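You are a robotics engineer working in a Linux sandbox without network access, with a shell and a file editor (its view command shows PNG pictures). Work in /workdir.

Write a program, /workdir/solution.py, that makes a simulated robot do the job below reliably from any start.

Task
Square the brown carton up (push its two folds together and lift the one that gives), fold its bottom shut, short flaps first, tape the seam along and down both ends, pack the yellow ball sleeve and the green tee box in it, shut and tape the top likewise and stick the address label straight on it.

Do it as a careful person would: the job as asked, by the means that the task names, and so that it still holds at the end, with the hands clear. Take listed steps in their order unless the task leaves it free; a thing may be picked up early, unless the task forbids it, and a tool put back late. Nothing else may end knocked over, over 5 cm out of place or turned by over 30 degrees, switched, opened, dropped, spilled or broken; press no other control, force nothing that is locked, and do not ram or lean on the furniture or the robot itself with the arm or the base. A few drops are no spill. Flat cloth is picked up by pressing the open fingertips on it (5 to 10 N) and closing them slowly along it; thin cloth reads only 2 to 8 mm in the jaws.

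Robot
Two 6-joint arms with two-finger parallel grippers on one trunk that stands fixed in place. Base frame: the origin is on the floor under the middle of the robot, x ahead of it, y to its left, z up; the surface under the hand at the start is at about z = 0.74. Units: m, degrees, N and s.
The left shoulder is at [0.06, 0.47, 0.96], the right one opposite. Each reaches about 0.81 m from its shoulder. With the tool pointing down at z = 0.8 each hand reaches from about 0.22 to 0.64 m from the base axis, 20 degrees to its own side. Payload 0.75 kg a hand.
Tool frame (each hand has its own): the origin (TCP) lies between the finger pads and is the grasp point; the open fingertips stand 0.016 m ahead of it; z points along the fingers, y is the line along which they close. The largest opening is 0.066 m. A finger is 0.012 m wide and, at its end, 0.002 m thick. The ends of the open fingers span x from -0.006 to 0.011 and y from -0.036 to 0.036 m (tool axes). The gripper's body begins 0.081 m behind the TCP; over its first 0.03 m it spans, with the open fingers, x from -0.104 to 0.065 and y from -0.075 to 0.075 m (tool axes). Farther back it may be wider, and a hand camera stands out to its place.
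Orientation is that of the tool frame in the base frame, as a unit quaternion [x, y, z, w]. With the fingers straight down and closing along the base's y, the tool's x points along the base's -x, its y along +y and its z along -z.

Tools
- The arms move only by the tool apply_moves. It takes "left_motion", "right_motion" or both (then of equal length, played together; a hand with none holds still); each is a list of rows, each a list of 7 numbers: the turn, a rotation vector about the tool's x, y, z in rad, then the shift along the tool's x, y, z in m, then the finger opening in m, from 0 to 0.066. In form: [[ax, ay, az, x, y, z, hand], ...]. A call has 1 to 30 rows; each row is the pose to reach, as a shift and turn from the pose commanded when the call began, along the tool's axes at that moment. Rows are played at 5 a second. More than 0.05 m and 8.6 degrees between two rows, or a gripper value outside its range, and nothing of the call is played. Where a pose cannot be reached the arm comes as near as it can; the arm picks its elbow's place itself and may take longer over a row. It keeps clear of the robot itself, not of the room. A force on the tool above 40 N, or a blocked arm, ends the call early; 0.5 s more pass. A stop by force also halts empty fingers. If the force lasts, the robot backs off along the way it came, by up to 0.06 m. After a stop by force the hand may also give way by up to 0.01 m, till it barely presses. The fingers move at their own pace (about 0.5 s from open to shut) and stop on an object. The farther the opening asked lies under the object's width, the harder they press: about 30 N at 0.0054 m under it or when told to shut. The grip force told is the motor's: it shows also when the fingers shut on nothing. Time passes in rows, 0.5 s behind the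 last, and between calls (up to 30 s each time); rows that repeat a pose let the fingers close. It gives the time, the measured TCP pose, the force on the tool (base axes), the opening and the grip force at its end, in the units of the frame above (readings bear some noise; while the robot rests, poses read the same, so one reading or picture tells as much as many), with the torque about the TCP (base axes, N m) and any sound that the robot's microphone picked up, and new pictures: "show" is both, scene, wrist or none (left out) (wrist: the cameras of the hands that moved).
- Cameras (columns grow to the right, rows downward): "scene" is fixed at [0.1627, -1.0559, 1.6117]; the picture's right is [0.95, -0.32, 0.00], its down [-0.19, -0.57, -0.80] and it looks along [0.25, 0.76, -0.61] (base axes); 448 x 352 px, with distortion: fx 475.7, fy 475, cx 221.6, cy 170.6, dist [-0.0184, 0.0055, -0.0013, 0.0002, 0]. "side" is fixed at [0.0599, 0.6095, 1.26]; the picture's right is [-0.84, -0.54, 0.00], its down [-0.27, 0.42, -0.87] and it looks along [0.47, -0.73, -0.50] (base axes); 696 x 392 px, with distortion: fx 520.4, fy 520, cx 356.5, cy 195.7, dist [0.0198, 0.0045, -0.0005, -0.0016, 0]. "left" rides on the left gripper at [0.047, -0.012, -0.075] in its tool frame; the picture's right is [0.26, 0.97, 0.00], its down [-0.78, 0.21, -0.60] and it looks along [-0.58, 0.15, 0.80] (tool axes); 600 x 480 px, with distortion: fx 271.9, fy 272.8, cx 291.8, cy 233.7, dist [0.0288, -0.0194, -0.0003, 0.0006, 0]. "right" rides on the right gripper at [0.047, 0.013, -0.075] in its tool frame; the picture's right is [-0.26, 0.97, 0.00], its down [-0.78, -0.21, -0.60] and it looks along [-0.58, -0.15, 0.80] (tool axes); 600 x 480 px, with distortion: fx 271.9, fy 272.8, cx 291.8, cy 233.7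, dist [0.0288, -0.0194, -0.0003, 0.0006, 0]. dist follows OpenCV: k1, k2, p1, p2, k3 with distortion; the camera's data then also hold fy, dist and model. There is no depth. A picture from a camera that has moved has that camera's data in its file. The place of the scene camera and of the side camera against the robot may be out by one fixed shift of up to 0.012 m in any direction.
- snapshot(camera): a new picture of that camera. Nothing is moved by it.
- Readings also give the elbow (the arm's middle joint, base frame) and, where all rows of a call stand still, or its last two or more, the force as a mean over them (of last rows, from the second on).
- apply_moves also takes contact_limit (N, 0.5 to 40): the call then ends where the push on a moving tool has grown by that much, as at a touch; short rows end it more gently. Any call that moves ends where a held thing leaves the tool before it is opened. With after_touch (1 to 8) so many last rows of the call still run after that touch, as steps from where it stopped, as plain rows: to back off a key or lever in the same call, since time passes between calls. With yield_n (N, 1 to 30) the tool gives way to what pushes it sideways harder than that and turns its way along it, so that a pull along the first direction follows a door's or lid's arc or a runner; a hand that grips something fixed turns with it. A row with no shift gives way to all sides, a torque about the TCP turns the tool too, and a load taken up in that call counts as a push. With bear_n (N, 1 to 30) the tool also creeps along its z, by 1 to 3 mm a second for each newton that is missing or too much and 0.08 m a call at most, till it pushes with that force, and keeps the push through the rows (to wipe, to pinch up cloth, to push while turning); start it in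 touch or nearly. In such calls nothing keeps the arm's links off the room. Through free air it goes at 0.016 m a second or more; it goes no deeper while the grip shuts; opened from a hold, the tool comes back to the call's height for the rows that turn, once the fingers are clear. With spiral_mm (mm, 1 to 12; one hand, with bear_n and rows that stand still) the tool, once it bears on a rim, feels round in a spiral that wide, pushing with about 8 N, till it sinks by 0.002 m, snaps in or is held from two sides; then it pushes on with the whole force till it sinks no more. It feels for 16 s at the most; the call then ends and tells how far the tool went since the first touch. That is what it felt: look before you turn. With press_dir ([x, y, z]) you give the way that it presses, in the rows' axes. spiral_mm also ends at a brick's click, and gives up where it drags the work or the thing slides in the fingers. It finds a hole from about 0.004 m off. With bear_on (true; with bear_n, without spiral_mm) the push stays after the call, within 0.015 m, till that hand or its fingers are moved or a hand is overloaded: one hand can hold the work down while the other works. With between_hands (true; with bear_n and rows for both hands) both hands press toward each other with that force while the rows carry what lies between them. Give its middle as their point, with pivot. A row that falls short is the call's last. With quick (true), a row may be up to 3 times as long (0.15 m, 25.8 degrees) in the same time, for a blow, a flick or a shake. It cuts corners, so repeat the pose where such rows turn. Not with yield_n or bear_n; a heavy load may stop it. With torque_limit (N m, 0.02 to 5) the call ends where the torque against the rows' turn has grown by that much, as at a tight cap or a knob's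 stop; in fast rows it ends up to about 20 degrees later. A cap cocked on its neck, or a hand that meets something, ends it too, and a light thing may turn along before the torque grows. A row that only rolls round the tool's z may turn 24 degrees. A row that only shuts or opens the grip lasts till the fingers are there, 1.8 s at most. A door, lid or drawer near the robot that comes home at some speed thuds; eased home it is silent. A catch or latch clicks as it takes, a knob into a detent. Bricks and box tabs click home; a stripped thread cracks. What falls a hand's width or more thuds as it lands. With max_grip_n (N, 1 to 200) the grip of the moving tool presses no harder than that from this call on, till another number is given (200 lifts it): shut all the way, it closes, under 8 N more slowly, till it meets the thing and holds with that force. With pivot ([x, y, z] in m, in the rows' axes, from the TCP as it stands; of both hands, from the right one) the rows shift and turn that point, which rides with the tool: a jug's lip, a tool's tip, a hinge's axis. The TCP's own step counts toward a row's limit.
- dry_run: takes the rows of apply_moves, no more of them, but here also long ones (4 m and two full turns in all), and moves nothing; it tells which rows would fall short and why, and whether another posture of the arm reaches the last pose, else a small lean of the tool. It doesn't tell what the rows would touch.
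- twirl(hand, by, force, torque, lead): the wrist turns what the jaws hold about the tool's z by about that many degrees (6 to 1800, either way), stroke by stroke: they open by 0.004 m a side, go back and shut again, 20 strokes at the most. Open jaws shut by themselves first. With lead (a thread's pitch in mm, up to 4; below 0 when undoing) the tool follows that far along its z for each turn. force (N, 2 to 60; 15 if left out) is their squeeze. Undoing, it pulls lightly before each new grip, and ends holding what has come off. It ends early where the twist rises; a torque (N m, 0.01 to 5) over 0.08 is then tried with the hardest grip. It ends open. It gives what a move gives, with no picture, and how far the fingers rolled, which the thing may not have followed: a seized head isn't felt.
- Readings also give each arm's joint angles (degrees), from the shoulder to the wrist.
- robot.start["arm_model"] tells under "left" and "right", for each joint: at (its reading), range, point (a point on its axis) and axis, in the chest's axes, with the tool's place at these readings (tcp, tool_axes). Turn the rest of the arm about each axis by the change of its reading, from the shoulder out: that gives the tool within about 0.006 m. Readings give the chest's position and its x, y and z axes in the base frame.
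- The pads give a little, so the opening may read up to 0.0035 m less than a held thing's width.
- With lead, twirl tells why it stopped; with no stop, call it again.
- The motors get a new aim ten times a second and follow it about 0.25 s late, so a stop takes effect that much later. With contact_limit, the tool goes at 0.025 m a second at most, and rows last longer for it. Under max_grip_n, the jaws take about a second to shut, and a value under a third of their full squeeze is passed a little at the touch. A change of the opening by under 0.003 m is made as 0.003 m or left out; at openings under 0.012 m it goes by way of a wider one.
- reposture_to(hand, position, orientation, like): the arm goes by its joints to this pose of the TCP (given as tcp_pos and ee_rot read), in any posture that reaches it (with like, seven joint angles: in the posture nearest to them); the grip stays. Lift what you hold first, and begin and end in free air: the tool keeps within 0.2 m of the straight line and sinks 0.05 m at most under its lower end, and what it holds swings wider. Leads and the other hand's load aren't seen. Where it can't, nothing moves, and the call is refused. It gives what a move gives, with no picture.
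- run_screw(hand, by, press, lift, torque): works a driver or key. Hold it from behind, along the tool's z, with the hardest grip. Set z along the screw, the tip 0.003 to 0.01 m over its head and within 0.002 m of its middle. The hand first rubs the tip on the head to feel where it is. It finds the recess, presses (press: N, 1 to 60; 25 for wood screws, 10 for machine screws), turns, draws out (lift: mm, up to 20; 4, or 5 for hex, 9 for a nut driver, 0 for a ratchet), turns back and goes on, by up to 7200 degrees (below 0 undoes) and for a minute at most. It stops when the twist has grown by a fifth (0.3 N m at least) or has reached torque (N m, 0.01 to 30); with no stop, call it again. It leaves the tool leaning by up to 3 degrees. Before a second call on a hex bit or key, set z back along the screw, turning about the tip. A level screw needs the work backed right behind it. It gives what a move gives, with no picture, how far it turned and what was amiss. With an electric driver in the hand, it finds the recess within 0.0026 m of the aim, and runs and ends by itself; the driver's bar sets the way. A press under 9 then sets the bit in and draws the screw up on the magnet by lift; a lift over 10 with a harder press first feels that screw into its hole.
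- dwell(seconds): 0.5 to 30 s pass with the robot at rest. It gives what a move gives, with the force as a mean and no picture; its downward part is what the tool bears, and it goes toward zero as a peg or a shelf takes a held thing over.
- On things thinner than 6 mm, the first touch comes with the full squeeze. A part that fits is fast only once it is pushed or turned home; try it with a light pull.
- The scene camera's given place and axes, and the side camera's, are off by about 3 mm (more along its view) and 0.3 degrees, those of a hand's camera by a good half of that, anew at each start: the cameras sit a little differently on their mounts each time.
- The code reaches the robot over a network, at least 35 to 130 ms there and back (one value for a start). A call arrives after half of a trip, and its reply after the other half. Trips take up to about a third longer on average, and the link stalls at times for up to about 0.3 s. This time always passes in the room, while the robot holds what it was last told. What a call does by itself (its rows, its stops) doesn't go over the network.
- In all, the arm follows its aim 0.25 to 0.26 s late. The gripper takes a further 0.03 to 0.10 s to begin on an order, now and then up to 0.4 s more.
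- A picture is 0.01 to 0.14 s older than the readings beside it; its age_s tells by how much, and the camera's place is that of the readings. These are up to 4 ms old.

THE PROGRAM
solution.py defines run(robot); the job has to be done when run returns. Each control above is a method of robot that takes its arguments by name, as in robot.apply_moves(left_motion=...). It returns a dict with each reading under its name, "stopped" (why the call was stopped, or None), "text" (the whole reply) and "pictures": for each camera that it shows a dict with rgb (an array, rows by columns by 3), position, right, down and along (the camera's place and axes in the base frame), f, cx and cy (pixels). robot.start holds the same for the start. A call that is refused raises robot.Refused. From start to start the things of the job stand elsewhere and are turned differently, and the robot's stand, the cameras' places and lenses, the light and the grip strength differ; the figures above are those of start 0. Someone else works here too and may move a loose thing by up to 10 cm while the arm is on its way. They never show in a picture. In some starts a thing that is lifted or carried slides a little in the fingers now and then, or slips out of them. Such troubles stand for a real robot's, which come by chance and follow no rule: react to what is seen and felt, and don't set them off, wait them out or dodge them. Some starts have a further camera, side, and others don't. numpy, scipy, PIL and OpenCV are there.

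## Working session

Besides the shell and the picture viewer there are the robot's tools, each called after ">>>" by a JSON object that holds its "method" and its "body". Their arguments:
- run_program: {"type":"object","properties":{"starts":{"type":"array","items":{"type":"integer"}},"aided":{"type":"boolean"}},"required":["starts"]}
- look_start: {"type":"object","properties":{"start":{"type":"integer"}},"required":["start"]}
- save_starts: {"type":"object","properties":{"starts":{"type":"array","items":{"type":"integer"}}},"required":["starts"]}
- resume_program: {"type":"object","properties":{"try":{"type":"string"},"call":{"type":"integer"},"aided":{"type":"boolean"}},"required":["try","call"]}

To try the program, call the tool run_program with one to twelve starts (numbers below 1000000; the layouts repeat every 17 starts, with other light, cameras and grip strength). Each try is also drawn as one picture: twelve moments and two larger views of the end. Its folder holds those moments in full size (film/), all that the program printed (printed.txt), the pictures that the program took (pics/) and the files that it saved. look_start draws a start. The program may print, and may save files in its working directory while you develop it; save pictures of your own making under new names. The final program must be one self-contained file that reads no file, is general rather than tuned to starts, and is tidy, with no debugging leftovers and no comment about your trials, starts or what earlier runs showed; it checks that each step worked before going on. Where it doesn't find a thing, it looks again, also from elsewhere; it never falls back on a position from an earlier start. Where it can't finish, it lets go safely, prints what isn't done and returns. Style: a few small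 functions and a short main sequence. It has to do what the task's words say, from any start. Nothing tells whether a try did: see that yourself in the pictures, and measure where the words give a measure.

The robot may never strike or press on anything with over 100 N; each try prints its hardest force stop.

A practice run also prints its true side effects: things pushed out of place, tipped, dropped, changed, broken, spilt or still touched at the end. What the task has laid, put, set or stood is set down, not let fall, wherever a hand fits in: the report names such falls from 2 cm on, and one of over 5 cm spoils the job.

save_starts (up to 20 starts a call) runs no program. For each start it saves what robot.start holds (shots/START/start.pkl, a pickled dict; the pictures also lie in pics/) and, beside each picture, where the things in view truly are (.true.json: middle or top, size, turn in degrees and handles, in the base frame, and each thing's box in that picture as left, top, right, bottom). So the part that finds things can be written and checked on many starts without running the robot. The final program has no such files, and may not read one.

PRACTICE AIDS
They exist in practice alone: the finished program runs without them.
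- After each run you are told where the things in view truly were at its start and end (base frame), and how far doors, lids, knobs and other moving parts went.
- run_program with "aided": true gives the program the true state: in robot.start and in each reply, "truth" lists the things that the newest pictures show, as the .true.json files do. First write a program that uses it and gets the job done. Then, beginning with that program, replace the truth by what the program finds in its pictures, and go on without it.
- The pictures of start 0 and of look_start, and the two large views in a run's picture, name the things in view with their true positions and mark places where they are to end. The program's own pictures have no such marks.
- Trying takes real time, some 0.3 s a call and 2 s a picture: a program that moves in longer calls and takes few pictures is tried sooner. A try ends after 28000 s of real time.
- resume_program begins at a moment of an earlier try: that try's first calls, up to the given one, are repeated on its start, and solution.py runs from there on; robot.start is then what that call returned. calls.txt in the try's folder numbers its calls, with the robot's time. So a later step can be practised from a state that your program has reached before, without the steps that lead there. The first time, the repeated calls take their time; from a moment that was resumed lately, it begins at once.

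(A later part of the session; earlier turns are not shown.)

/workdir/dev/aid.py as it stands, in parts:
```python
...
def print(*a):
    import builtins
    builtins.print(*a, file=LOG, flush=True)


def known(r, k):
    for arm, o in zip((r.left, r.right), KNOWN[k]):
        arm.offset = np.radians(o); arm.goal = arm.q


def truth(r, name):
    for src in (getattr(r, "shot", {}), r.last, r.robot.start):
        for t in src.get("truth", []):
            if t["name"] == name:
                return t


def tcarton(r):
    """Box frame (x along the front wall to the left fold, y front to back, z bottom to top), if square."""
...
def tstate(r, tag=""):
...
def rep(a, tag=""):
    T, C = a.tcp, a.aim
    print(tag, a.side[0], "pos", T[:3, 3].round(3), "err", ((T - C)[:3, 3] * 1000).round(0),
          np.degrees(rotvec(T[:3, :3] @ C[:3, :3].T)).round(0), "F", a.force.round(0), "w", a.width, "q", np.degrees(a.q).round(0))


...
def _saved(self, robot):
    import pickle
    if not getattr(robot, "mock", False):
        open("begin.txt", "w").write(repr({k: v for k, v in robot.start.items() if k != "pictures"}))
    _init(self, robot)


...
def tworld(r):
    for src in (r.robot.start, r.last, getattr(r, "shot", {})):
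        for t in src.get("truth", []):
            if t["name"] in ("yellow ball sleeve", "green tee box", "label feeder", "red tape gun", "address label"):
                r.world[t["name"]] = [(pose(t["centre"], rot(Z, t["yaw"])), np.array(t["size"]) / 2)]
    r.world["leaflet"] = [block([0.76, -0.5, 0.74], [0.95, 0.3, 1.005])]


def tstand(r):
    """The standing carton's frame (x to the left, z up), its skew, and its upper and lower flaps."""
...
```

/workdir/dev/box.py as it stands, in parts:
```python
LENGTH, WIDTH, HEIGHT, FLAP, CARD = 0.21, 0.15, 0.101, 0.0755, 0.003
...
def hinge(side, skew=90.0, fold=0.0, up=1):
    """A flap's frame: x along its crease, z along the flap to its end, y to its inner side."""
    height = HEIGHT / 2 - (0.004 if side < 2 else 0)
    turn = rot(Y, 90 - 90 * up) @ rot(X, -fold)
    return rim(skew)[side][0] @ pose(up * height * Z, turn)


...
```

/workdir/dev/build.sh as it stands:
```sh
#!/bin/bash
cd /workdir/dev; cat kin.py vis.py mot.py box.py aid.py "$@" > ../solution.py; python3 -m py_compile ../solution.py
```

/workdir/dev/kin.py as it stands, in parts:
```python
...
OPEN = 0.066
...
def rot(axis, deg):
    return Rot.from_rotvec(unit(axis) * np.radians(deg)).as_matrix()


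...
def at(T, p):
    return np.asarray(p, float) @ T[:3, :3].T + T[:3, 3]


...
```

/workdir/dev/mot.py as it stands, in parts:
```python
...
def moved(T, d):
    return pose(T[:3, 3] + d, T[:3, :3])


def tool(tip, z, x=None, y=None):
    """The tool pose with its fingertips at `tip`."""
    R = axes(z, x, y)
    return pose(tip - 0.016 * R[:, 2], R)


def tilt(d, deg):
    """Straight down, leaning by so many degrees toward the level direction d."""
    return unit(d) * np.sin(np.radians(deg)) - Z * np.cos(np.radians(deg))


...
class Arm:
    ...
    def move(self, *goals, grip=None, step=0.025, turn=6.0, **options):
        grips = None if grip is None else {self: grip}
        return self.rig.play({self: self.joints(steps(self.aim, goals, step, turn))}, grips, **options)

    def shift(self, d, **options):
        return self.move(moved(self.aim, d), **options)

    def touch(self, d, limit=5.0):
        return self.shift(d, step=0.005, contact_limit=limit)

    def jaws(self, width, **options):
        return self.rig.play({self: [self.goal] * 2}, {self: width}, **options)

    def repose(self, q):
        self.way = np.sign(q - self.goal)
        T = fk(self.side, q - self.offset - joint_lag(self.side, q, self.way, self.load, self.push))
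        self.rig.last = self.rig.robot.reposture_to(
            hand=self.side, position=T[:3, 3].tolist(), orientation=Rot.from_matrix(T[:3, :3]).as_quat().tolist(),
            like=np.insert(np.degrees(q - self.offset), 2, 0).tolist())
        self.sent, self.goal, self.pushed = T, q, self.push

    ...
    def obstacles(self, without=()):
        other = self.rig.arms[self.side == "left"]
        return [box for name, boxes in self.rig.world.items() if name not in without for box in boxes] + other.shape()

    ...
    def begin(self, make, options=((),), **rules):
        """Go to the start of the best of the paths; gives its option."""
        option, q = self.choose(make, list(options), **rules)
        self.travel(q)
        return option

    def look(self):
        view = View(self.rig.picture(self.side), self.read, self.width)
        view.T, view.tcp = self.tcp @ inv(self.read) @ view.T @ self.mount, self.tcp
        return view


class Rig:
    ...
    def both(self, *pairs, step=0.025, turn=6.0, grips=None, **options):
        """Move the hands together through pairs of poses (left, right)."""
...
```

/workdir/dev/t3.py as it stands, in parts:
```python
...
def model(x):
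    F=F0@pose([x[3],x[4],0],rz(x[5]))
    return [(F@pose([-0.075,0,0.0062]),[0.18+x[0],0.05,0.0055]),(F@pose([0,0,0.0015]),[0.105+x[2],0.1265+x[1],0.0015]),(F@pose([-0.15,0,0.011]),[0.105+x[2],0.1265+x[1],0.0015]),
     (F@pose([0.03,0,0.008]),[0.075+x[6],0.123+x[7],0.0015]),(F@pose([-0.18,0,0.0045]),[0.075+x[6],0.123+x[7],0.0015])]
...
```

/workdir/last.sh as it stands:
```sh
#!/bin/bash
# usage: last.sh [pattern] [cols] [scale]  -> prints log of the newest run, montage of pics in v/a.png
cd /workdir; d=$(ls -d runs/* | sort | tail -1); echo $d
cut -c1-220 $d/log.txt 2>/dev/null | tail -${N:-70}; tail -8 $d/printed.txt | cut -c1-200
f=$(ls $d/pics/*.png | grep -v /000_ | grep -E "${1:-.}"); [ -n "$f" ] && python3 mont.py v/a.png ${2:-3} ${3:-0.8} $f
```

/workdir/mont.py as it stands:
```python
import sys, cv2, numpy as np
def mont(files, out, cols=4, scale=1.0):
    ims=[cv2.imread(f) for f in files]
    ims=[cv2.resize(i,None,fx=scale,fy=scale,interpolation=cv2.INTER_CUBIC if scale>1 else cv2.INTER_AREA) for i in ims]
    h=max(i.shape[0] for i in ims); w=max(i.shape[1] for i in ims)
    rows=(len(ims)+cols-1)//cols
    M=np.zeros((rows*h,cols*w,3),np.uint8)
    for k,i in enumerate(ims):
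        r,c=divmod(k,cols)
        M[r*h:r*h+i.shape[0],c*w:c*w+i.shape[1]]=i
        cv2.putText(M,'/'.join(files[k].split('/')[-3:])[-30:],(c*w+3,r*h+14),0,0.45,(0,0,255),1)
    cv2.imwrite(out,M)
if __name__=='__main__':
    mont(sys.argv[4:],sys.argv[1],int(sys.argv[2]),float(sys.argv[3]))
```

>>> {"method": "resume_program", "body": {"try": "runs/025_start13", "call": 124, "aided": true}}

```text
start 13: the program ran to its end; ended at 295 s after 37 calls; force stops 0; side effects: mail carton right bottom is still touched; mail carton front bottom is still touched; picture: runs/030_start13/film.png
truly, at the start (base frame, m): brown carton middle [0.48, -0.225, 0.742], turned -90.0 degrees; yellow ball sleeve middle [0.494, 0.112, 0.763], turned -171.0 degrees; brown carton inside top [0.435, -0.225, 0.818], turned -90.0 degrees; green tee box middle [0.455, -0.009, 0.755], turned 73.0 degrees; address label middle [0.601, 0.03, 0.815], turned -90.0 degrees; brown carton back bottom flap middle [0.391, -0.375, 0.751], turned to 0.0 degrees (shut 90.0, open 0.0); brown carton front bottom flap middle [0.391, -0.225, 0.742], turned to 0.0 degrees (shut 90.0, open 0.0); brown carton left bottom flap middle [0.395, -0.195, 0.748], turned to 0.0 degrees (shut 90.0, open 0.0); brown carton right bottom flap middle [0.395, -0.405, 0.744], turned to -0.0 degrees (shut 90.0, open 0.0); brown carton back wall middle [0.48, -0.375, 0.751], turned to 178.0 degrees (shut 90.0, open 0.0); brown carton left wall middle [0.48, -0.195, 0.748], turned to 2.0 degrees (shut 90.0, open 0.0); brown carton right wall middle [0.48, -0.405, 0.744], turned to 2.0 degrees (shut 90.0, open 0.0); brown carton back top flap middle [0.569, -0.375, 0.751], turned to 0.0 degrees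 (shut 90.0, open 0.0); brown carton left top flap middle [0.565, -0.195, 0.748], turned to 0.0 degrees (shut 90.0, open 0.0); brown carton front top flap middle [0.569, -0.225, 0.742], turned to 0.0 degrees (shut 90.0, open 0.0); brown carton right top flap middle [0.565, -0.405, 0.744], turned to -0.0 degrees (shut 90.0, open 0.0)
truly, at the end (base frame, m): brown carton middle [0.356, -0.093, 0.866], turned -90.0 degrees; yellow ball sleeve middle [0.479, 0.276, 0.763], turned -172.0 degrees; brown carton inside top [0.432, -0.092, 0.913], turned -90.0 degrees; address label middle [0.601, 0.03, 0.815], turned -90.0 degrees; brown carton right bottom flap middle [0.411, -0.146, 0.952], turned to 1.3 degrees (shut 90.0, open 0.0); brown carton front bottom flap middle [0.355, -0.093, 0.955], turned to 0.9 degrees (shut 90.0, open 0.0); brown carton right wall middle [0.413, -0.147, 0.868], turned to 133.9 degrees (shut 90.0, open 0.0); brown carton left bottom flap middle [0.408, 0.066, 0.952], turned to 0.0 degrees (shut 90.0, open 0.0); brown carton back bottom flap middle [0.465, 0.012, 0.957], turned to 0.1 degrees (shut 90.0, open 0.0); brown carton left wall middle [0.41, 0.066, 0.867], turned to 133.9 degrees (shut 90.0, open 0.0); brown carton back wall middle [0.467, 0.012, 0.869], turned to 46.1 degrees (shut 90.0, open 0.0); brown carton right top flap middle [0.415, -0.147, 0.783], turned to 0.0 degrees (shut 90.0, open 0.0); brown carton front top flap middle [0.358, -0.093, 0.778], turned to 0.5 degrees (shut 90.0, open 0.0); brown carton left top flap middle [0.412, 0.065, 0.783], turned to 1.3 degrees (shut 90.0, open 0.0); brown carton back top flap middle [0.469, 0.012, 0.78], turned to 0.1 degrees (shut 90.0, open 0.0); label feeder middle [0.636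, 0.03, 0.777], turned -90.0 degrees
truly, parts that move: brown carton back bottom flap turns from 90 (shut) to 0 (open) degrees: 0 at the start, 0 to 0.1 on the way, 0.1 at the end; brown carton front bottom flap turns from 90 (shut) to 0 (open) degrees: 0 at the start, -1.4 to 0.9 on the way, 0.9 at the end; brown carton left bottom flap turns from 90 (shut) to 0 (open) degrees: 0 at the start, 0 to 0 on the way, 0 at the end; brown carton right bottom flap turns from 90 (shut) to 0 (open) degrees: -0 at the start, -0 to 6.5 on the way, 1.3 at the end; brown carton back wall turns from 90 (shut) to 0 (open) degrees: 178 at the start, 46.1 to 178 on the way, 46.1 at the end; brown carton left wall turns from 90 (shut) to 0 (open) degrees: 2 at the start, 2 to 133.9 on the way, 133.9 at the end; brown carton right wall turns from 90 (shut) to 0 (open) degrees: 2 at the start, 2 to 133.9 on the way, 133.9 at the end; brown carton back top flap turns from 90 (shut) to 0 (open) degrees: 0 at the start, 0 to 0.1 on the way, 0.1 at the end
```

```bash
cd /workdir && ./last.sh . 3 0.7
```

```text
runs/030_start13
 t=224 walls 79.9 79.9 | bot LRFB    0    0    1    0 | top    1    0    2    0 [0.361, -0.092, 0.866] -89.0 90
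[[-0.01  -1.     0.     0.437]
 [ 1.    -0.01   0.    -0.104]
 [ 0.     0.     1.     0.866]
 [ 0.     0.     0.     1.   ]] 79.9 [0.0, 0.0, 0.6, 0.1] [1.3, 0.0, 1.5, 0.0]
choose left (-0.065, -15, 1) cost 0.05 room 52 [ 55.  37.  41.   8.  90. -34.]
travel left 1 [0.065 0.029]
 l pos [ 0.362 -0.023  0.981] err [1. 0. 0.] [-0. -0. -0.] F [-0.  2.  4.] w 0.0025 q [ 56.  39.  48.   8.  81. -34.]
held t=233 walls 80.2 80.2 | bot LRFB    0    0    0    0 | top    1    0    2    0 [0.358, -0.092, 0.866] -88.0 89
choose right (-0.04, 20, 1) cost 0.82 room 5 [  10.    5.  106. -130.  -76.   -2.]
travel right 0 [0.065 0.039]
 r pos [ 0.401 -0.221  0.986] err [ 1. -1.  0.] [-0. -0. -0.] F [-3. -2.  0.] w 0.0 q [  16.    9.  106. -127.  -69.   -3.]
push 10 t=244 walls 86.9 86.9 | bot LRFB    0    2    0    0 | top    1    0    2    0 [0.359, -0.092, 0.866] -88.0 90
 l pos [ 0.363 -0.022  0.981] err [3. 0. 0.] [-0. -0.  0.] F [ 1. -1.  7.] w 0.0025 q [ 56.  39.  48.   8.  80. -34.]
 r pos [ 0.404 -0.212  0.986] err [ 3. -3.  0.] [ 0. -0. -0.] F [-4. -2. -0.] w 0.0 q [  17.   10.  103. -130.  -69.    1.]
back t=245 walls 87.1 87.1 | bot LRFB    0    2    0    0 | top    1    0    1    0 [0.359, -0.092, 0.866] -88.0 90
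push 25 t=248 walls 99.4 99.4 | bot LRFB    0    6    0    0 | top    1    0    1    0 [0.359, -0.092, 0.866] -88.0 90
 l pos [ 0.364 -0.022  0.981] err [3. 0. 0.] [-0. -0.  0.] F [ 2. -2.  7.] w 0.0025 q [ 55.  39.  48.   8.  80. -34.]
 r pos [ 0.407 -0.197  0.984] err [ 3. -5.  0.] [ 0. -0. -1.] F [-4. -4. -1.] w 0.0 q [  20.   13.   99. -134.  -69.    7.]
back t=250 walls 91.4 91.4 | bot LRFB    0    2    0    0 | top    1    0    1    0 [0.359, -0.092, 0.866] -88.0 90
push 45 t=254 walls 115.0 115.0 | bot LRFB    0    6   -1    0 | top    1    0    1    0 [0.359, -0.092, 0.866] -89.0 90
 l pos [ 0.363 -0.022  0.981] err [3. 0. 0.] [-0. -0.  0.] F [-0.  1.  6.] w 0.0025 q [ 55.  39.  48.   8.  80. -34.]
 r pos [ 0.415 -0.181  0.975] err [ 7. -8.  1.] [-0. -0. -1.] F [-3. -4.  0.] w 0.0 q [  24.   16.   93. -139.  -70.   14.]
back t=257 walls 91.5 91.5 | bot LRFB    0    2   -1    0 | top    1    0    1    0 [0.359, -0.092, 0.866] -89.0 90
push 70 t=263 walls 130.7 130.7 | bot LRFB    0    5   -1    0 | top    1    0    1    0 [0.359, -0.092, 0.866] -89.0 90
 l pos [ 0.363 -0.022  0.981] err [ 2.  0. -0.] [-0. -0. -0.] F [-0.  2.  7.] w 0.0025 q [ 56.  39.  48.   8.  80. -34.]
 r pos [ 0.418 -0.163  0.954] err [ 7. -8.  1.] [-0. -0. -1.] F [-2. -4. -0.] w 0.0 q [  27.   22.   87. -145.  -72.   22.]
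back t=266 walls 91.6 91.6 | bot LRFB    0    2    0    0 | top    1    0    1    0 [0.358, -0.092, 0.866] -89.0 90
push 90 t=274 walls 131.9 131.9 | bot LRFB    0    2    0    0 | top    1    0    2    0 [0.358, -0.092, 0.866] -89.0 90
 l pos [ 0.363 -0.022  0.981] err [2. 0. 0.] [-0. -0. -0.] F [-1.  2.  6.] w 0.0025 q [ 56.  39.  48.   8.  80. -34.]
 r pos [ 0.419 -0.161  0.934] err [ 7. -7.  1.] [ 0. -1. -1.] F [-4. -3. -0.] w 0.0 q [  29.   25.   84. -150.  -74.   27.]
back t=277 walls 111.4 111.4 | bot LRFB    0    3    0    0 | top    1    0    2    0 [0.357, -0.092, 0.866] -89.0 90
push 110 t=283 walls 131.4 131.4 | bot LRFB    0    3    0    0 | top    1    0    3    0 [0.356, -0.092, 0.866] -89.0 90
 l pos [ 0.362 -0.022  0.981] err [ 1.  0. -0.] [-0. -0. -0.] F [-0.  0.  5.] w 0.0025 q [ 56.  39.  48.   8.  80. -35.]
 r pos [ 0.418 -0.161  0.926] err [ 7. -2. 10.] [ 1. -1. -1.] F [-3. -3.  9.] w 0.0 q [  30.   27.   81. -154.  -76.   30.]
back t=286 walls 126.8 126.8 | bot LRFB    0    2    1    0 | top    1    0    1    0 [0.356, -0.092, 0.866] -90.0 89
push 130 t=292 walls 128.8 128.8 | bot LRFB    0    3    0    0 | top    1    0    3    0 [0.355, -0.092, 0.866] -90.0 90
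 l pos [ 0.362 -0.023  0.981] err [ 1. -0. -0.] [-0. -0. -0.] F [0. 1. 5.] w 0.0025 q [ 56.  39.  48.   8.  80. -35.]
 r pos [ 0.415 -0.173  0.906] err [ 5. -4.  2.] [ 0. -0. -1.] F [-3. -4.  4.] w 0.0 q [  31.   30.   79. -159.  -79.   34.]
back t=295 walls 133.9 133.9 | bot LRFB    0    1    1    0 | top    1    0    0    0 [0.356, -0.093, 0.866] -90.0 89
```

View /workdir/v/a.png

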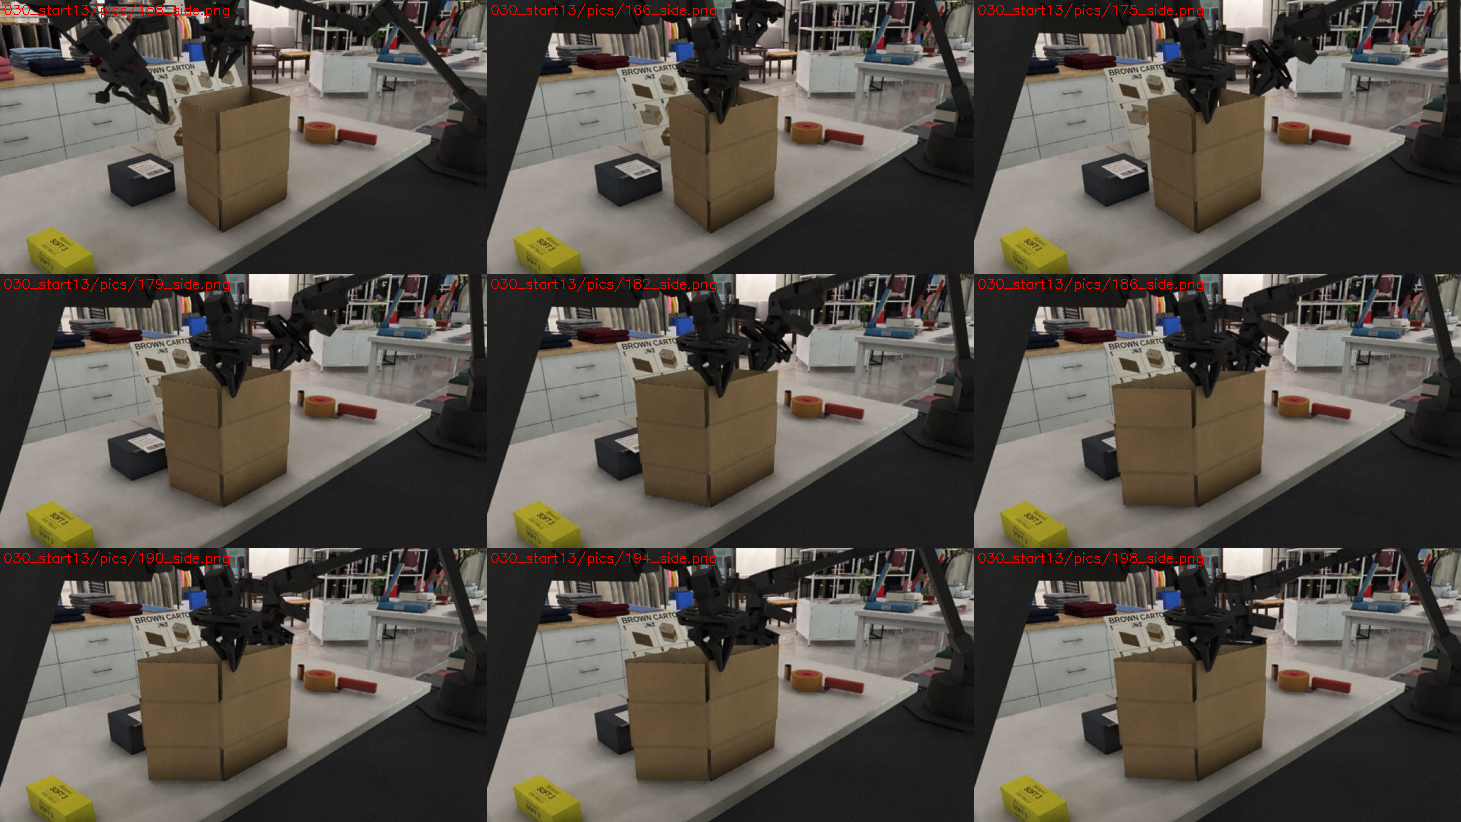

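```bash
cd /workdir
python3 - <<'E'
s=open('/workdir/dev/e3.py').read()
open('/workdir/dev/old_hold.py','w').write(s)
E
cat > dev/e3.py <<'E'


def on_flap(F, k, phi, rho, off=0.0, lean=48):
    tip = rot(X, -phi) @ np.array([0, -CARD - 0.0045 - off, rho])
    return F @ tool(tip, tilt(Y, lean), y=k * X)


def run(robot):
    r = Rig(robot); known(r, 13)
    le, ri = r.arms
    C, skew, upper, lower = tstand(r)
    ri.repose(ri.goal); ri.shift(0.05 * Z - 0.15 * Y)
    F = {le: C @ hinge(0), ri: C @ hinge(1)}; K = {}
    rho = 0.04
    for arm in r.arms:
        make = lambda k: [on_flap(F[arm], k, 0, rho, 0.04), on_flap(F[arm], k, 0, 0)] + [on_flap(F[arm], k, p, rho) for p in range(0, 116, 23)]
        K[arm], = arm.begin(make, [(1,), (-1,)], boxes=arm.obstacles(["carton"]) + r.world["carton"][6:]); arm.jaws(OPEN)
    P = lambda arm, *a: on_flap(F[arm], K[arm], *a)
    a, b = ri, le
    r.both((P(le, 0, -0.005, 0.03), P(ri, 0, rho, 0.03))); r.both((P(le, 0, -0.005), P(ri, 0, rho)), step=0.005); look(r, "touch")
    d = F[a][:3, 1]
    at0 = 0
    for top in (10, 20, 40, 60, 90, 115):
        for phi in list(range(at0 + 10, top, 10)) + [top]:
            f = min(phi / 23, 1) * 6
            a.push = f * (d * np.cos(np.radians(phi)) - Z * np.sin(np.radians(phi))); b.push = -d * (a.push @ d)
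            r.both((P(le, 0, -0.005), P(ri, phi, rho)), step=0.004)
        look(r, "push %d" % top); rep(le); rep(ri); at0 = top
    a.push = b.push = np.zeros(3)
    for phi in (100, 85, 70, 50):
        r.both((P(le, 0, -0.005, 0.003), P(ri, phi, rho)), step=0.004); tstate(r, "back %d" % phi)
    look(r)
E
cd dev && ./build.sh hack.py e3.py; python3 mock.py ../runs/030_start13; grep choose /tmp/mock/log.txt
```

```text
Traceback (most recent call last):
  File "/workdir/dev/mock.py", line 5, in <module>
    st = eval(open(sys.argv[1] + '/begin.txt').read()); st['pictures'] = pickle.load(open('/workdir/shots/13/start.pkl', 'rb'))['pictures']
              ~~~~^^^^^^^^^^^^^^^^^^^^^^^^^^^^
FileNotFoundError: [Errno 2] No such file or directory: '../runs/030_start13/begin.txt'
grep: /tmp/mock/log.txt: No such file or directory
```

```bash
cd /workdir/dev && sed -i 's/if not getattr(robot, "mock", False):/if type(robot).__name__ != "R":/' aid.py && ./build.sh hack.py e3.py
```

```text
(no output)
```

>>> {"method": "resume_program", "body": {"try": "runs/025_start13", "call": 124, "aided": true}}

```text
start 13: the program ran to its end; ended at 255 s after 36 calls; force stops 0; side effects: mail carton front bottom is still touched; mail carton right bottom is still touched; picture: runs/031_start13/film.png
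truly, at the start (base frame, m): brown carton middle [0.48, -0.225, 0.742], turned -90.0 degrees; yellow ball sleeve middle [0.494, 0.112, 0.763], turned -171.0 degrees; brown carton inside top [0.435, -0.225, 0.818], turned -90.0 degrees; green tee box middle [0.455, -0.009, 0.755], turned 73.0 degrees; address label middle [0.601, 0.03, 0.815], turned -90.0 degrees; brown carton back bottom flap middle [0.391, -0.375, 0.751], turned to 0.0 degrees (shut 90.0, open 0.0); brown carton front bottom flap middle [0.391, -0.225, 0.742], turned to 0.0 degrees (shut 90.0, open 0.0); brown carton left bottom flap middle [0.395, -0.195, 0.748], turned to 0.0 degrees (shut 90.0, open 0.0); brown carton right bottom flap middle [0.395, -0.405, 0.744], turned to -0.0 degrees (shut 90.0, open 0.0); brown carton back wall middle [0.48, -0.375, 0.751], turned to 178.0 degrees (shut 90.0, open 0.0); brown carton left wall middle [0.48, -0.195, 0.748], turned to 2.0 degrees (shut 90.0, open 0.0); brown carton right wall middle [0.48, -0.405, 0.744], turned to 2.0 degrees (shut 90.0, open 0.0); brown carton back top flap middle [0.569, -0.375, 0.751], turned to 0.0 degrees (shut 90.0, open 0.0); brown carton left top flap middle [0.565, -0.195, 0.748], turned to 0.0 degrees (shut 90.0, open 0.0); brown carton front top flap middle [0.569, -0.225, 0.742], turned to 0.0 degrees (shut 90.0, open 0.0); brown carton right top flap middle [0.565, -0.405, 0.744], turned to -0.0 degrees (shut 90.0, open 0.0)
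truly, at the end (base frame, m): brown carton middle [0.412, -0.094, 0.866], turned -56.0 degrees; yellow ball sleeve middle [0.479, 0.276, 0.763], turned -172.0 degrees; brown carton inside top [0.476, -0.051, 0.911], turned -56.0 degrees; green tee box middle [0.35, 0.292, 0.755], turned 73.0 degrees; address label middle [0.601, 0.03, 0.815], turned -90.0 degrees; brown carton left bottom flap middle [0.429, 0.007, 0.951], turned to 0.0 degrees (shut 90.0, open 0.0); brown carton left wall middle [0.429, 0.007, 0.866], turned to 65.0 degrees (shut 90.0, open 0.0); brown carton front bottom flap middle [0.412, -0.095, 0.955], turned to -0.8 degrees (shut 90.0, open 0.0); brown carton right bottom flap middle [0.547, -0.169, 0.951], turned to 1.4 degrees (shut 90.0, open 0.0); brown carton left top flap middle [0.429, 0.006, 0.782], turned to 1.3 degrees (shut 90.0, open 0.0); brown carton right wall middle [0.547, -0.17, 0.866], turned to 65.0 degrees (shut 90.0, open 0.0); brown carton back bottom flap middle [0.563, -0.068, 0.955], turned to 0.1 degrees (shut 90.0, open 0.0); brown carton back wall middle [0.563, -0.068, 0.866], turned to 115.0 degrees (shut 90.0, open 0.0); brown carton front top flap middle [0.412, -0.095, 0.778], turned to -1.0 degrees (shut 90.0, open 0.0); brown carton right top flap middle [0.547, -0.17, 0.782], turned to 0.0 degrees (shut 90.0, open 0.0); brown carton back top flap middle [0.563, -0.069, 0.778], turned to 1.1 degrees (shut 90.0, open 0.0)
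truly, parts that move: brown carton back bottom flap turns from 90 (shut) to 0 (open) degrees: 0 at the start, 0 to 0.1 on the way, 0.1 at the end; brown carton front bottom flap turns from 90 (shut) to 0 (open) degrees: 0 at the start, -0.8 to 0.6 on the way, -0.8 at the end; brown carton left bottom flap turns from 90 (shut) to 0 (open) degrees: 0 at the start, 0 to 0 on the way, 0 at the end; brown carton right bottom flap turns from 90 (shut) to 0 (open) degrees: -0 at the start, -0 to 3.8 on the way, 1.4 at the end; brown carton back wall turns from 90 (shut) to 0 (open) degrees: 178 at the start, 99.9 to 178 on the way, 115 at the end; brown carton left wall turns from 90 (shut) to 0 (open) degrees: 2 at the start, 2 to 80.1 on the way, 65 at the end; brown carton right wall turns from 90 (shut) to 0 (open) degrees: 2 at the start, 2 to 80.1 on the way, 65 at the end; brown carton back top flap turns from 90 (shut) to 0 (open) degrees: 0 at the start, 0 to 3.1 on the way, 1.1 at the end
```

```bash
cd /workdir && ./last.sh . 3 0.7
```

```text
runs/031_start13
 t=224 walls 79.9 79.9 | bot LRFB    0    0    1    0 | top    1    0    2    0 [0.361, -0.092, 0.866] -89.0 90
choose left (-1,) cost 2.49 room -1 [ 35.  24.  88.  53.  49. -84.]
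travel left 0 [0.065 0.03 ]
choose right (1,) cost 2.52 room -1 [  8.  12. 107.  54.  66.  72.]
travel right 2 [0.065 0.036]
touch t=238 walls 80.1 80.1 | bot LRFB    0    0    1    0 | top    1    0    1    0 [0.366, -0.094, 0.866] -86.0 90
push 10 t=240 walls 78.9 78.9 | bot LRFB    0    3    1    0 | top    1    0    1    0 [0.377, -0.101, 0.866] -78.0 90
 l pos [0.435 0.017 0.92 ] err [-1. -3.  1.] [-0. -0.  0.] F [-2.  3.  1.] w 0.0661 q [ 39.  32.  83.  55.  44. -85.]
 r pos [ 0.438 -0.22   0.965] err [-0.  1.  1.] [ 0. -0. -0.] F [-4. -2.  0.] w 0.0661 q [ 15.  13. 105.  55.  62.  77.]
push 20 t=240 walls 64.9 64.9 | bot LRFB    0    4    1    0 | top    1    0    1    0 [0.395, -0.096, 0.866] -64.0 90
 l pos [0.431 0.014 0.92 ] err [-5. -6.  1.] [-0. -0. -0.] F [-4.  4.  0.] w 0.0661 q [ 40.  32.  83.  55.  44. -85.]
 r pos [ 0.434 -0.208  0.965] err [-4.  6.  1.] [0. 0. 1.] F [-3. -3.  0.] w 0.0661 q [ 17.  14. 104.  55.  61.  78.]
push 40 t=242 walls 57.5 57.5 | bot LRFB    0    4    1    0 | top    1    0    1    0 [0.404, -0.091, 0.866] -57.0 90
 l pos [0.43  0.013 0.92 ] err [-6. -7.  1.] [-0. -0. -1.] F [-4.  4.  0.] w 0.0661 q [ 40.  32.  83.  55.  44. -85.]
 r pos [ 0.434 -0.196  0.957] err [-4.  5. -2.] [0. 0. 0.] F [-4. -3.  1.] w 0.0661 q [ 18.  15. 104.  56.  59.  78.]
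push 60 t=244 walls 56.0 56.0 | bot LRFB    0    2    0    0 | top    1    0    0    1 [0.408, -0.089, 0.866] -55.0 90
 l pos [0.431 0.014 0.92 ] err [-5. -6.  1.] [-0.  0. -1.] F [-4.  4. -1.] w 0.0661 q [ 40.  32.  83.  55.  44. -84.]
 r pos [ 0.437 -0.188  0.948] err [-1.  2. -2.] [0. 0. 0.] F [-3. -1.  1.] w 0.0661 q [ 19.  17. 103.  57.  58.  77.]
push 90 t=247 walls 55.1 55.1 | bot LRFB    0    2   -1    0 | top    1    0   -1    2 [0.41, -0.084, 0.866] -54.0 90
 l pos [0.437 0.017 0.92 ] err [ 1. -3.  1.] [-0. -1. -0.] F [-0.  1.  1.] w 0.0661 q [ 39.  32.  83.  55.  44. -85.]
 r pos [ 0.44  -0.183  0.932] err [ 2. -2.  1.] [ 0. -1.  0.] F [ 0. -2.  8.] w 0.0659 q [ 20.  18. 104.  58.  55.  75.]
push 115 t=250 walls 56.2 56.2 | bot LRFB    0    1   -1    0 | top    1    0   -3    3 [0.412, -0.083, 0.866] -54.0 90
 l pos [0.443 0.022 0.919] err [7. 2. 1.] [ 0. -1.  1.] F [ 1. -1.  1.] w 0.0661 q [ 38.  32.  83.  55.  44. -85.]
 r pos [ 0.443 -0.186  0.919] err [ 5. -4.  5.] [ 1. -1. -0.] F [-0. -1. 12.] w 0.0657 q [ 19.  20. 105.  61.  54.  71.]
back 100 t=252 walls 57.6 57.6 | bot LRFB    0    1   -1    0 | top    1    0   -1    1 [0.411, -0.081, 0.866] -55.0 90
back 85 t=253 walls 58.2 58.2 | bot LRFB    0    1   -1    0 | top    1    0   -1    1 [0.411, -0.082, 0.867] -55.0 90
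back 70 t=254 walls 60.2 60.2 | bot LRFB    0    1   -1    0 | top    1    0   -1    1 [0.411, -0.086, 0.866] -55.0 90
back 50 t=255 walls 65.0 65.0 | bot LRFB    0    1   -1    0 | top    1    0   -1    1 [0.412, -0.094, 0.866] -56.0 90
 t=255 walls 65.0 65.0 | bot LRFB    0    1   -1    0 | top    1    0   -1    1 [0.412, -0.094, 0.866] -56.0 90
```

View /workdir/v/a.png

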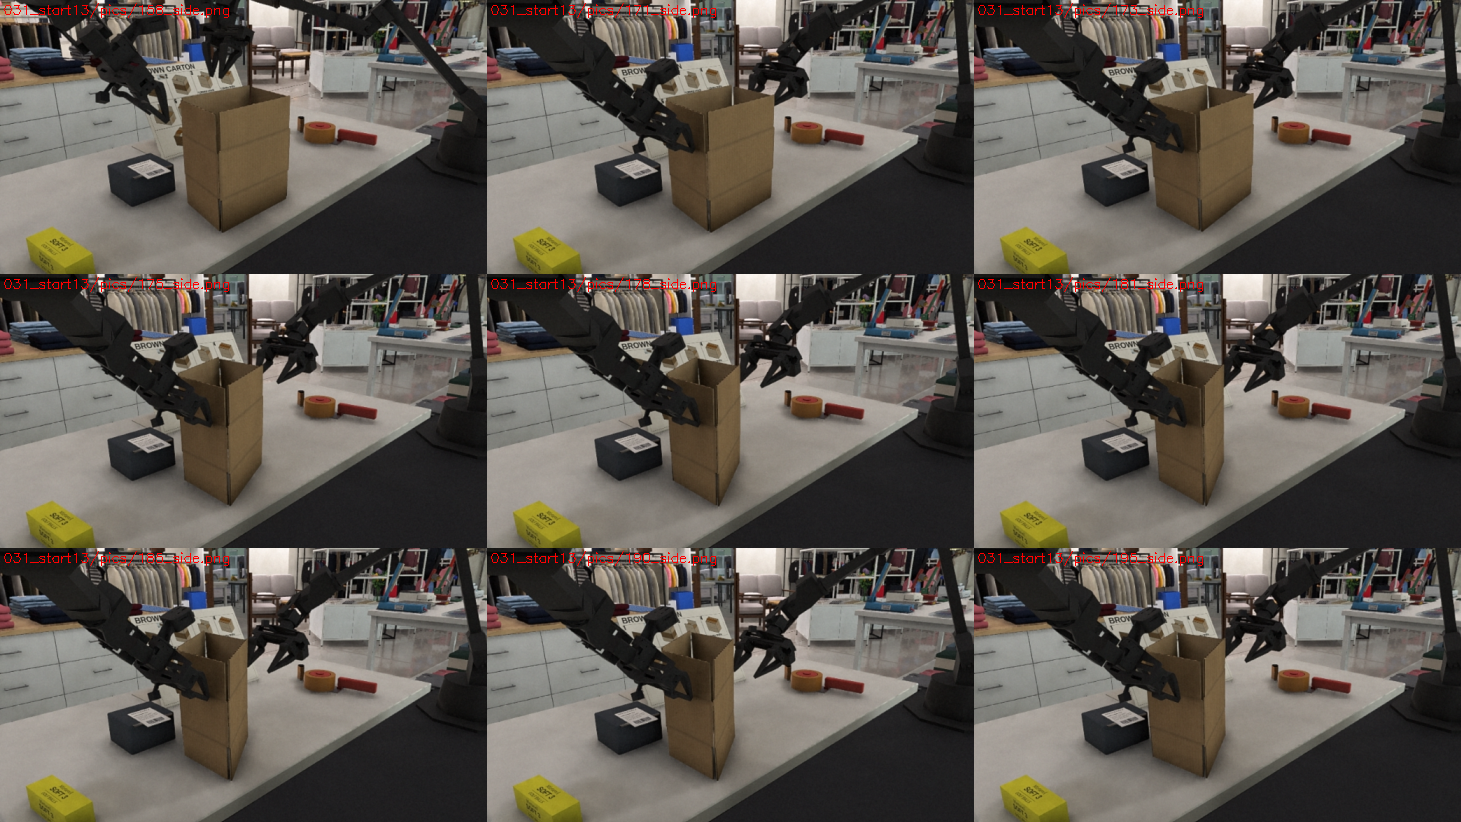

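```bash
cd /workdir
cp dev/e3.py dev/old_back.py
cat > dev/e3.py <<'E'


def run(robot):
    r = Rig(robot); known(r, 13)
    le, ri = r.arms
    look(r); ri.repose(ri.goal); tworld(r)
    cen = lambda: np.array(truth(r, "brown carton")["centre"])
    def trial(name, p, N):
        look(r); p = at(tcarton(r), p)
        path = lambda k: [moved(tool(p, tilt(Y, 40), y=k * X), h * Z) for h in (0.04, 0)]
        T = path(*ri.begin(path, [(1,), (-1,)]))[1]
        ri.jaws(0.01); ri.move(moved(T, 0.008 * Z)); ri.touch(-0.02 * Z, 7)
        T = ri.aim
        ri.push = -N * Z; ri.move(T, T, T); print(name)
        for d in (0.03 * X, 0 * X):
            r.shot = {}; c0, p0, y0 = cen(), ri.tcp[:3, 3], truth(r, "brown carton")["yaw"]
            ri.move(moved(T, d), step=0.005)
            print("   hand", ((ri.tcp[:3, 3] - p0) * 1000).round(), "carton", ((cen() - c0) * 1000).round(), truth(r, "brown carton")["yaw"] - y0, "F", ri.force.round(1), "lag", ((ri.tcp - ri.aim)[:3, 3] * 1000).round())
        ri.push = np.zeros(3); ri.shift(0.04 * Z)
    trial("back wall light", [-0.075, -0.063, 0], 2)
    trial("left wall", [0.0, -0.065, 0], 15)
    trial("back bottom flap", [-0.09, -0.063, -0.085], 15)
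    trial("left bottom flap", [0.0, -0.065, -0.085], 15)
    trial("left bottom flap light", [0.0, -0.065, -0.085], 3)
E
cd dev && ./build.sh hack.py e3.py; python3 mock.py ../runs/031_start13 | tail -3
```

```text
MOCK ok 44 calls 63 s
```

>>> {"method": "resume_program", "body": {"try": "runs/021_start13", "call": 29, "aided": true}}

```text
start 13: the program ran to its end; ended at 97 s after 47 calls; force stops 0; side effects: none; picture: runs/032_start13/film.png
truly, at the start (base frame, m): brown carton middle [0.48, -0.225, 0.742], turned -90.0 degrees; yellow ball sleeve middle [0.494, 0.112, 0.763], turned -171.0 degrees; brown carton inside top [0.435, -0.225, 0.818], turned -90.0 degrees; green tee box middle [0.455, -0.009, 0.755], turned 73.0 degrees; address label middle [0.601, 0.03, 0.815], turned -90.0 degrees; brown carton back bottom flap middle [0.391, -0.375, 0.751], turned to 0.0 degrees (shut 90.0, open 0.0); brown carton front bottom flap middle [0.391, -0.225, 0.742], turned to 0.0 degrees (shut 90.0, open 0.0); brown carton left bottom flap middle [0.395, -0.195, 0.748], turned to 0.0 degrees (shut 90.0, open 0.0); brown carton right bottom flap middle [0.395, -0.405, 0.744], turned to -0.0 degrees (shut 90.0, open 0.0); brown carton back wall middle [0.48, -0.375, 0.751], turned to 178.0 degrees (shut 90.0, open 0.0); brown carton left wall middle [0.48, -0.195, 0.748], turned to 2.0 degrees (shut 90.0, open 0.0); brown carton right wall middle [0.48, -0.405, 0.744], turned to 2.0 degrees (shut 90.0, open 0.0); brown carton back top flap middle [0.569, -0.375, 0.751], turned to 0.0 degrees (shut 90.0, open 0.0); brown carton left top flap middle [0.565, -0.195, 0.748], turned to 0.0 degrees (shut 90.0, open 0.0); brown carton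 front top flap middle [0.569, -0.225, 0.742], turned to 0.0 degrees (shut 90.0, open 0.0); brown carton right top flap middle [0.565, -0.405, 0.744], turned to -0.0 degrees (shut 90.0, open 0.0)
truly, at the end (base frame, m): brown carton middle [0.432, -0.121, 0.742], turned -95.0 degrees; yellow ball sleeve middle [0.479, 0.276, 0.763], turned -172.0 degrees; brown carton inside top [0.388, -0.117, 0.819], turned -95.0 degrees; green tee box middle [0.35, 0.292, 0.755], turned 73.0 degrees; address label middle [0.601, 0.03, 0.815], turned -90.0 degrees; brown carton front bottom flap middle [0.344, -0.113, 0.742], turned to -0.0 degrees (shut 90.0, open 0.0); brown carton left bottom flap middle [0.35, -0.084, 0.748], turned to 0.4 degrees (shut 90.0, open 0.0); brown carton left wall middle [0.435, -0.09, 0.748], turned to 2.0 degrees (shut 90.0, open 0.0); brown carton back bottom flap middle [0.332, -0.263, 0.751], turned to 0.5 degrees (shut 90.0, open 0.0); brown carton back wall middle [0.42, -0.27, 0.751], turned to 178.0 degrees (shut 90.0, open 0.0); brown carton right bottom flap middle [0.333, -0.293, 0.744], turned to -0.1 degrees (shut 90.0, open 0.0); brown carton left top flap middle [0.52, -0.097, 0.748], turned to 0.0 degrees (shut 90.0, open 0.0); brown carton front top flap middle [0.521, -0.128, 0.742], turned to 0.0 degrees (shut 90.0, open 0.0); brown carton right wall middle [0.418, -0.3, 0.744], turned to 2.0 degrees (shut 90.0, open 0.0); brown carton back top flap middle [0.509, -0.277, 0.751], turned to 0.0 degrees (shut 90.0, open 0.0); brown carton right top flap middle [0.503, -0.307, 0.744], turned to 0.0 degrees (shut 90.0, open 0.0)
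truly, parts that move: brown carton back bottom flap turns from 90 (shut) to 0 (open) degrees: 0 at the start, 0 to 0.6 on the way, 0.5 at the end; brown carton front bottom flap turns from 90 (shut) to 0 (open) degrees: 0 at the start, 0 to 0 on the way, -0 at the end; brown carton left bottom flap turns from 90 (shut) to 0 (open) degrees: 0 at the start, 0 to 0.4 on the way, 0.4 at the end; brown carton right bottom flap turns from 90 (shut) to 0 (open) degrees: -0 at the start, -0.1 to -0 on the way, -0.1 at the end; brown carton back wall turns from 90 (shut) to 0 (open) degrees: 178 at the start, 178 to 178 on the way, 178 at the end; brown carton left wall turns from 90 (shut) to 0 (open) degrees: 2 at the start, 2 to 2 on the way, 2 at the end; brown carton right wall turns from 90 (shut) to 0 (open) degrees: 2 at the start, 2 to 2 on the way, 2 at the end; brown carton back top flap turns from 90 (shut) to 0 (open) degrees: 0 at the start, 0 to 0 on the way, 0 at the end
```

```bash
cd /workdir && ./last.sh zzz | grep -v -E "^(choose|travel|STOP| t=)"
```

```text
runs/032_start13
back wall light
   hand [25.  4.  0.] carton [23.  4.  0.] 1.0 F [-5.8 -0.4  6.7] lag [-5.  4.  0.]
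   hand [-21.  -8.   0.] carton [-15.  -5.   0.] -1.0 F [ 4.9  0.5 -0.6] lag [ 5. -4.  0.]
left wall
   hand [16.  9. -0.] carton [15.  8.  0.] 1.0 F [-11.5  -4.5  20.8] lag [-14.   9.   0.]
   hand [-12. -12.   0.] carton [-10. -11.   0.] 0.0 F [7.1 3.5 5.5] lag [ 4. -4.  0.]
back bottom flap
   hand [19.  7. -0.] carton [16.  9.  0.] 1.0 F [-11.7  -3.6  24.4] lag [-11.   7.  -1.]
   hand [-12. -11.   0.] carton [-10. -11.   0.] 0.0 F [5.9 1.1 6.5] lag [ 7. -4. -0.]
left bottom flap
   hand [18.  8. -0.] carton [17.  4.  0.] -3.0 F [-7.4 -2.5 19.7] lag [-11.   8.   0.]
   hand [-13. -10.   0.] carton [-11.  -6.   0.] 2.0 F [6.4 3.7 6.3] lag [ 6. -3.  1.]
left bottom flap light
   hand [27.  2.  0.] carton [ 24. -12.   0.] -9.0 F [-5.3 -2.8  7.9] lag [-3.  1.  1.]
   hand [-23.  -5.  -0.] carton [-19.   8.   0.] 8.0 F [ 3.5  1.7 -0.6] lag [ 4. -4.  1.]
```

```bash
cd /workdir && grep choose runs/032_start13/log.txt; grep -E "choose" runs/031_start13/log.txt; python3 mont.py v/a.png 2 1.3 runs/031_start13/pics/$(ls runs/031_start13/pics | grep side.png | sed -n 3p) runs/031_start13/pics/$(ls runs/031_start13/pics | grep side.png | sed -n 4p)
```

```text
choose right (1,) cost 0.07 room 22 [ 23.  27. 116.  66.  40.  59.]
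choose right (1,) cost 0.07 room 20 [ 31.  33. 103.  63.  38.  71.]
choose right (1,) cost 0.07 room 22 [ 27.  19. 132.  78.  36.  47.]
choose right (1,) cost 0.08 room 21 [ 38.  26. 119.  77.  31.  61.]
choose right (1,) cost 0.08 room 20 [ 38.  26. 119.  77.  31.  60.]
choose left (-1,) cost 2.49 room -1 [ 35.  24.  88.  53.  49. -84.]
choose right (1,) cost 2.52 room -1 [  8.  12. 107.  54.  66.  72.]
```

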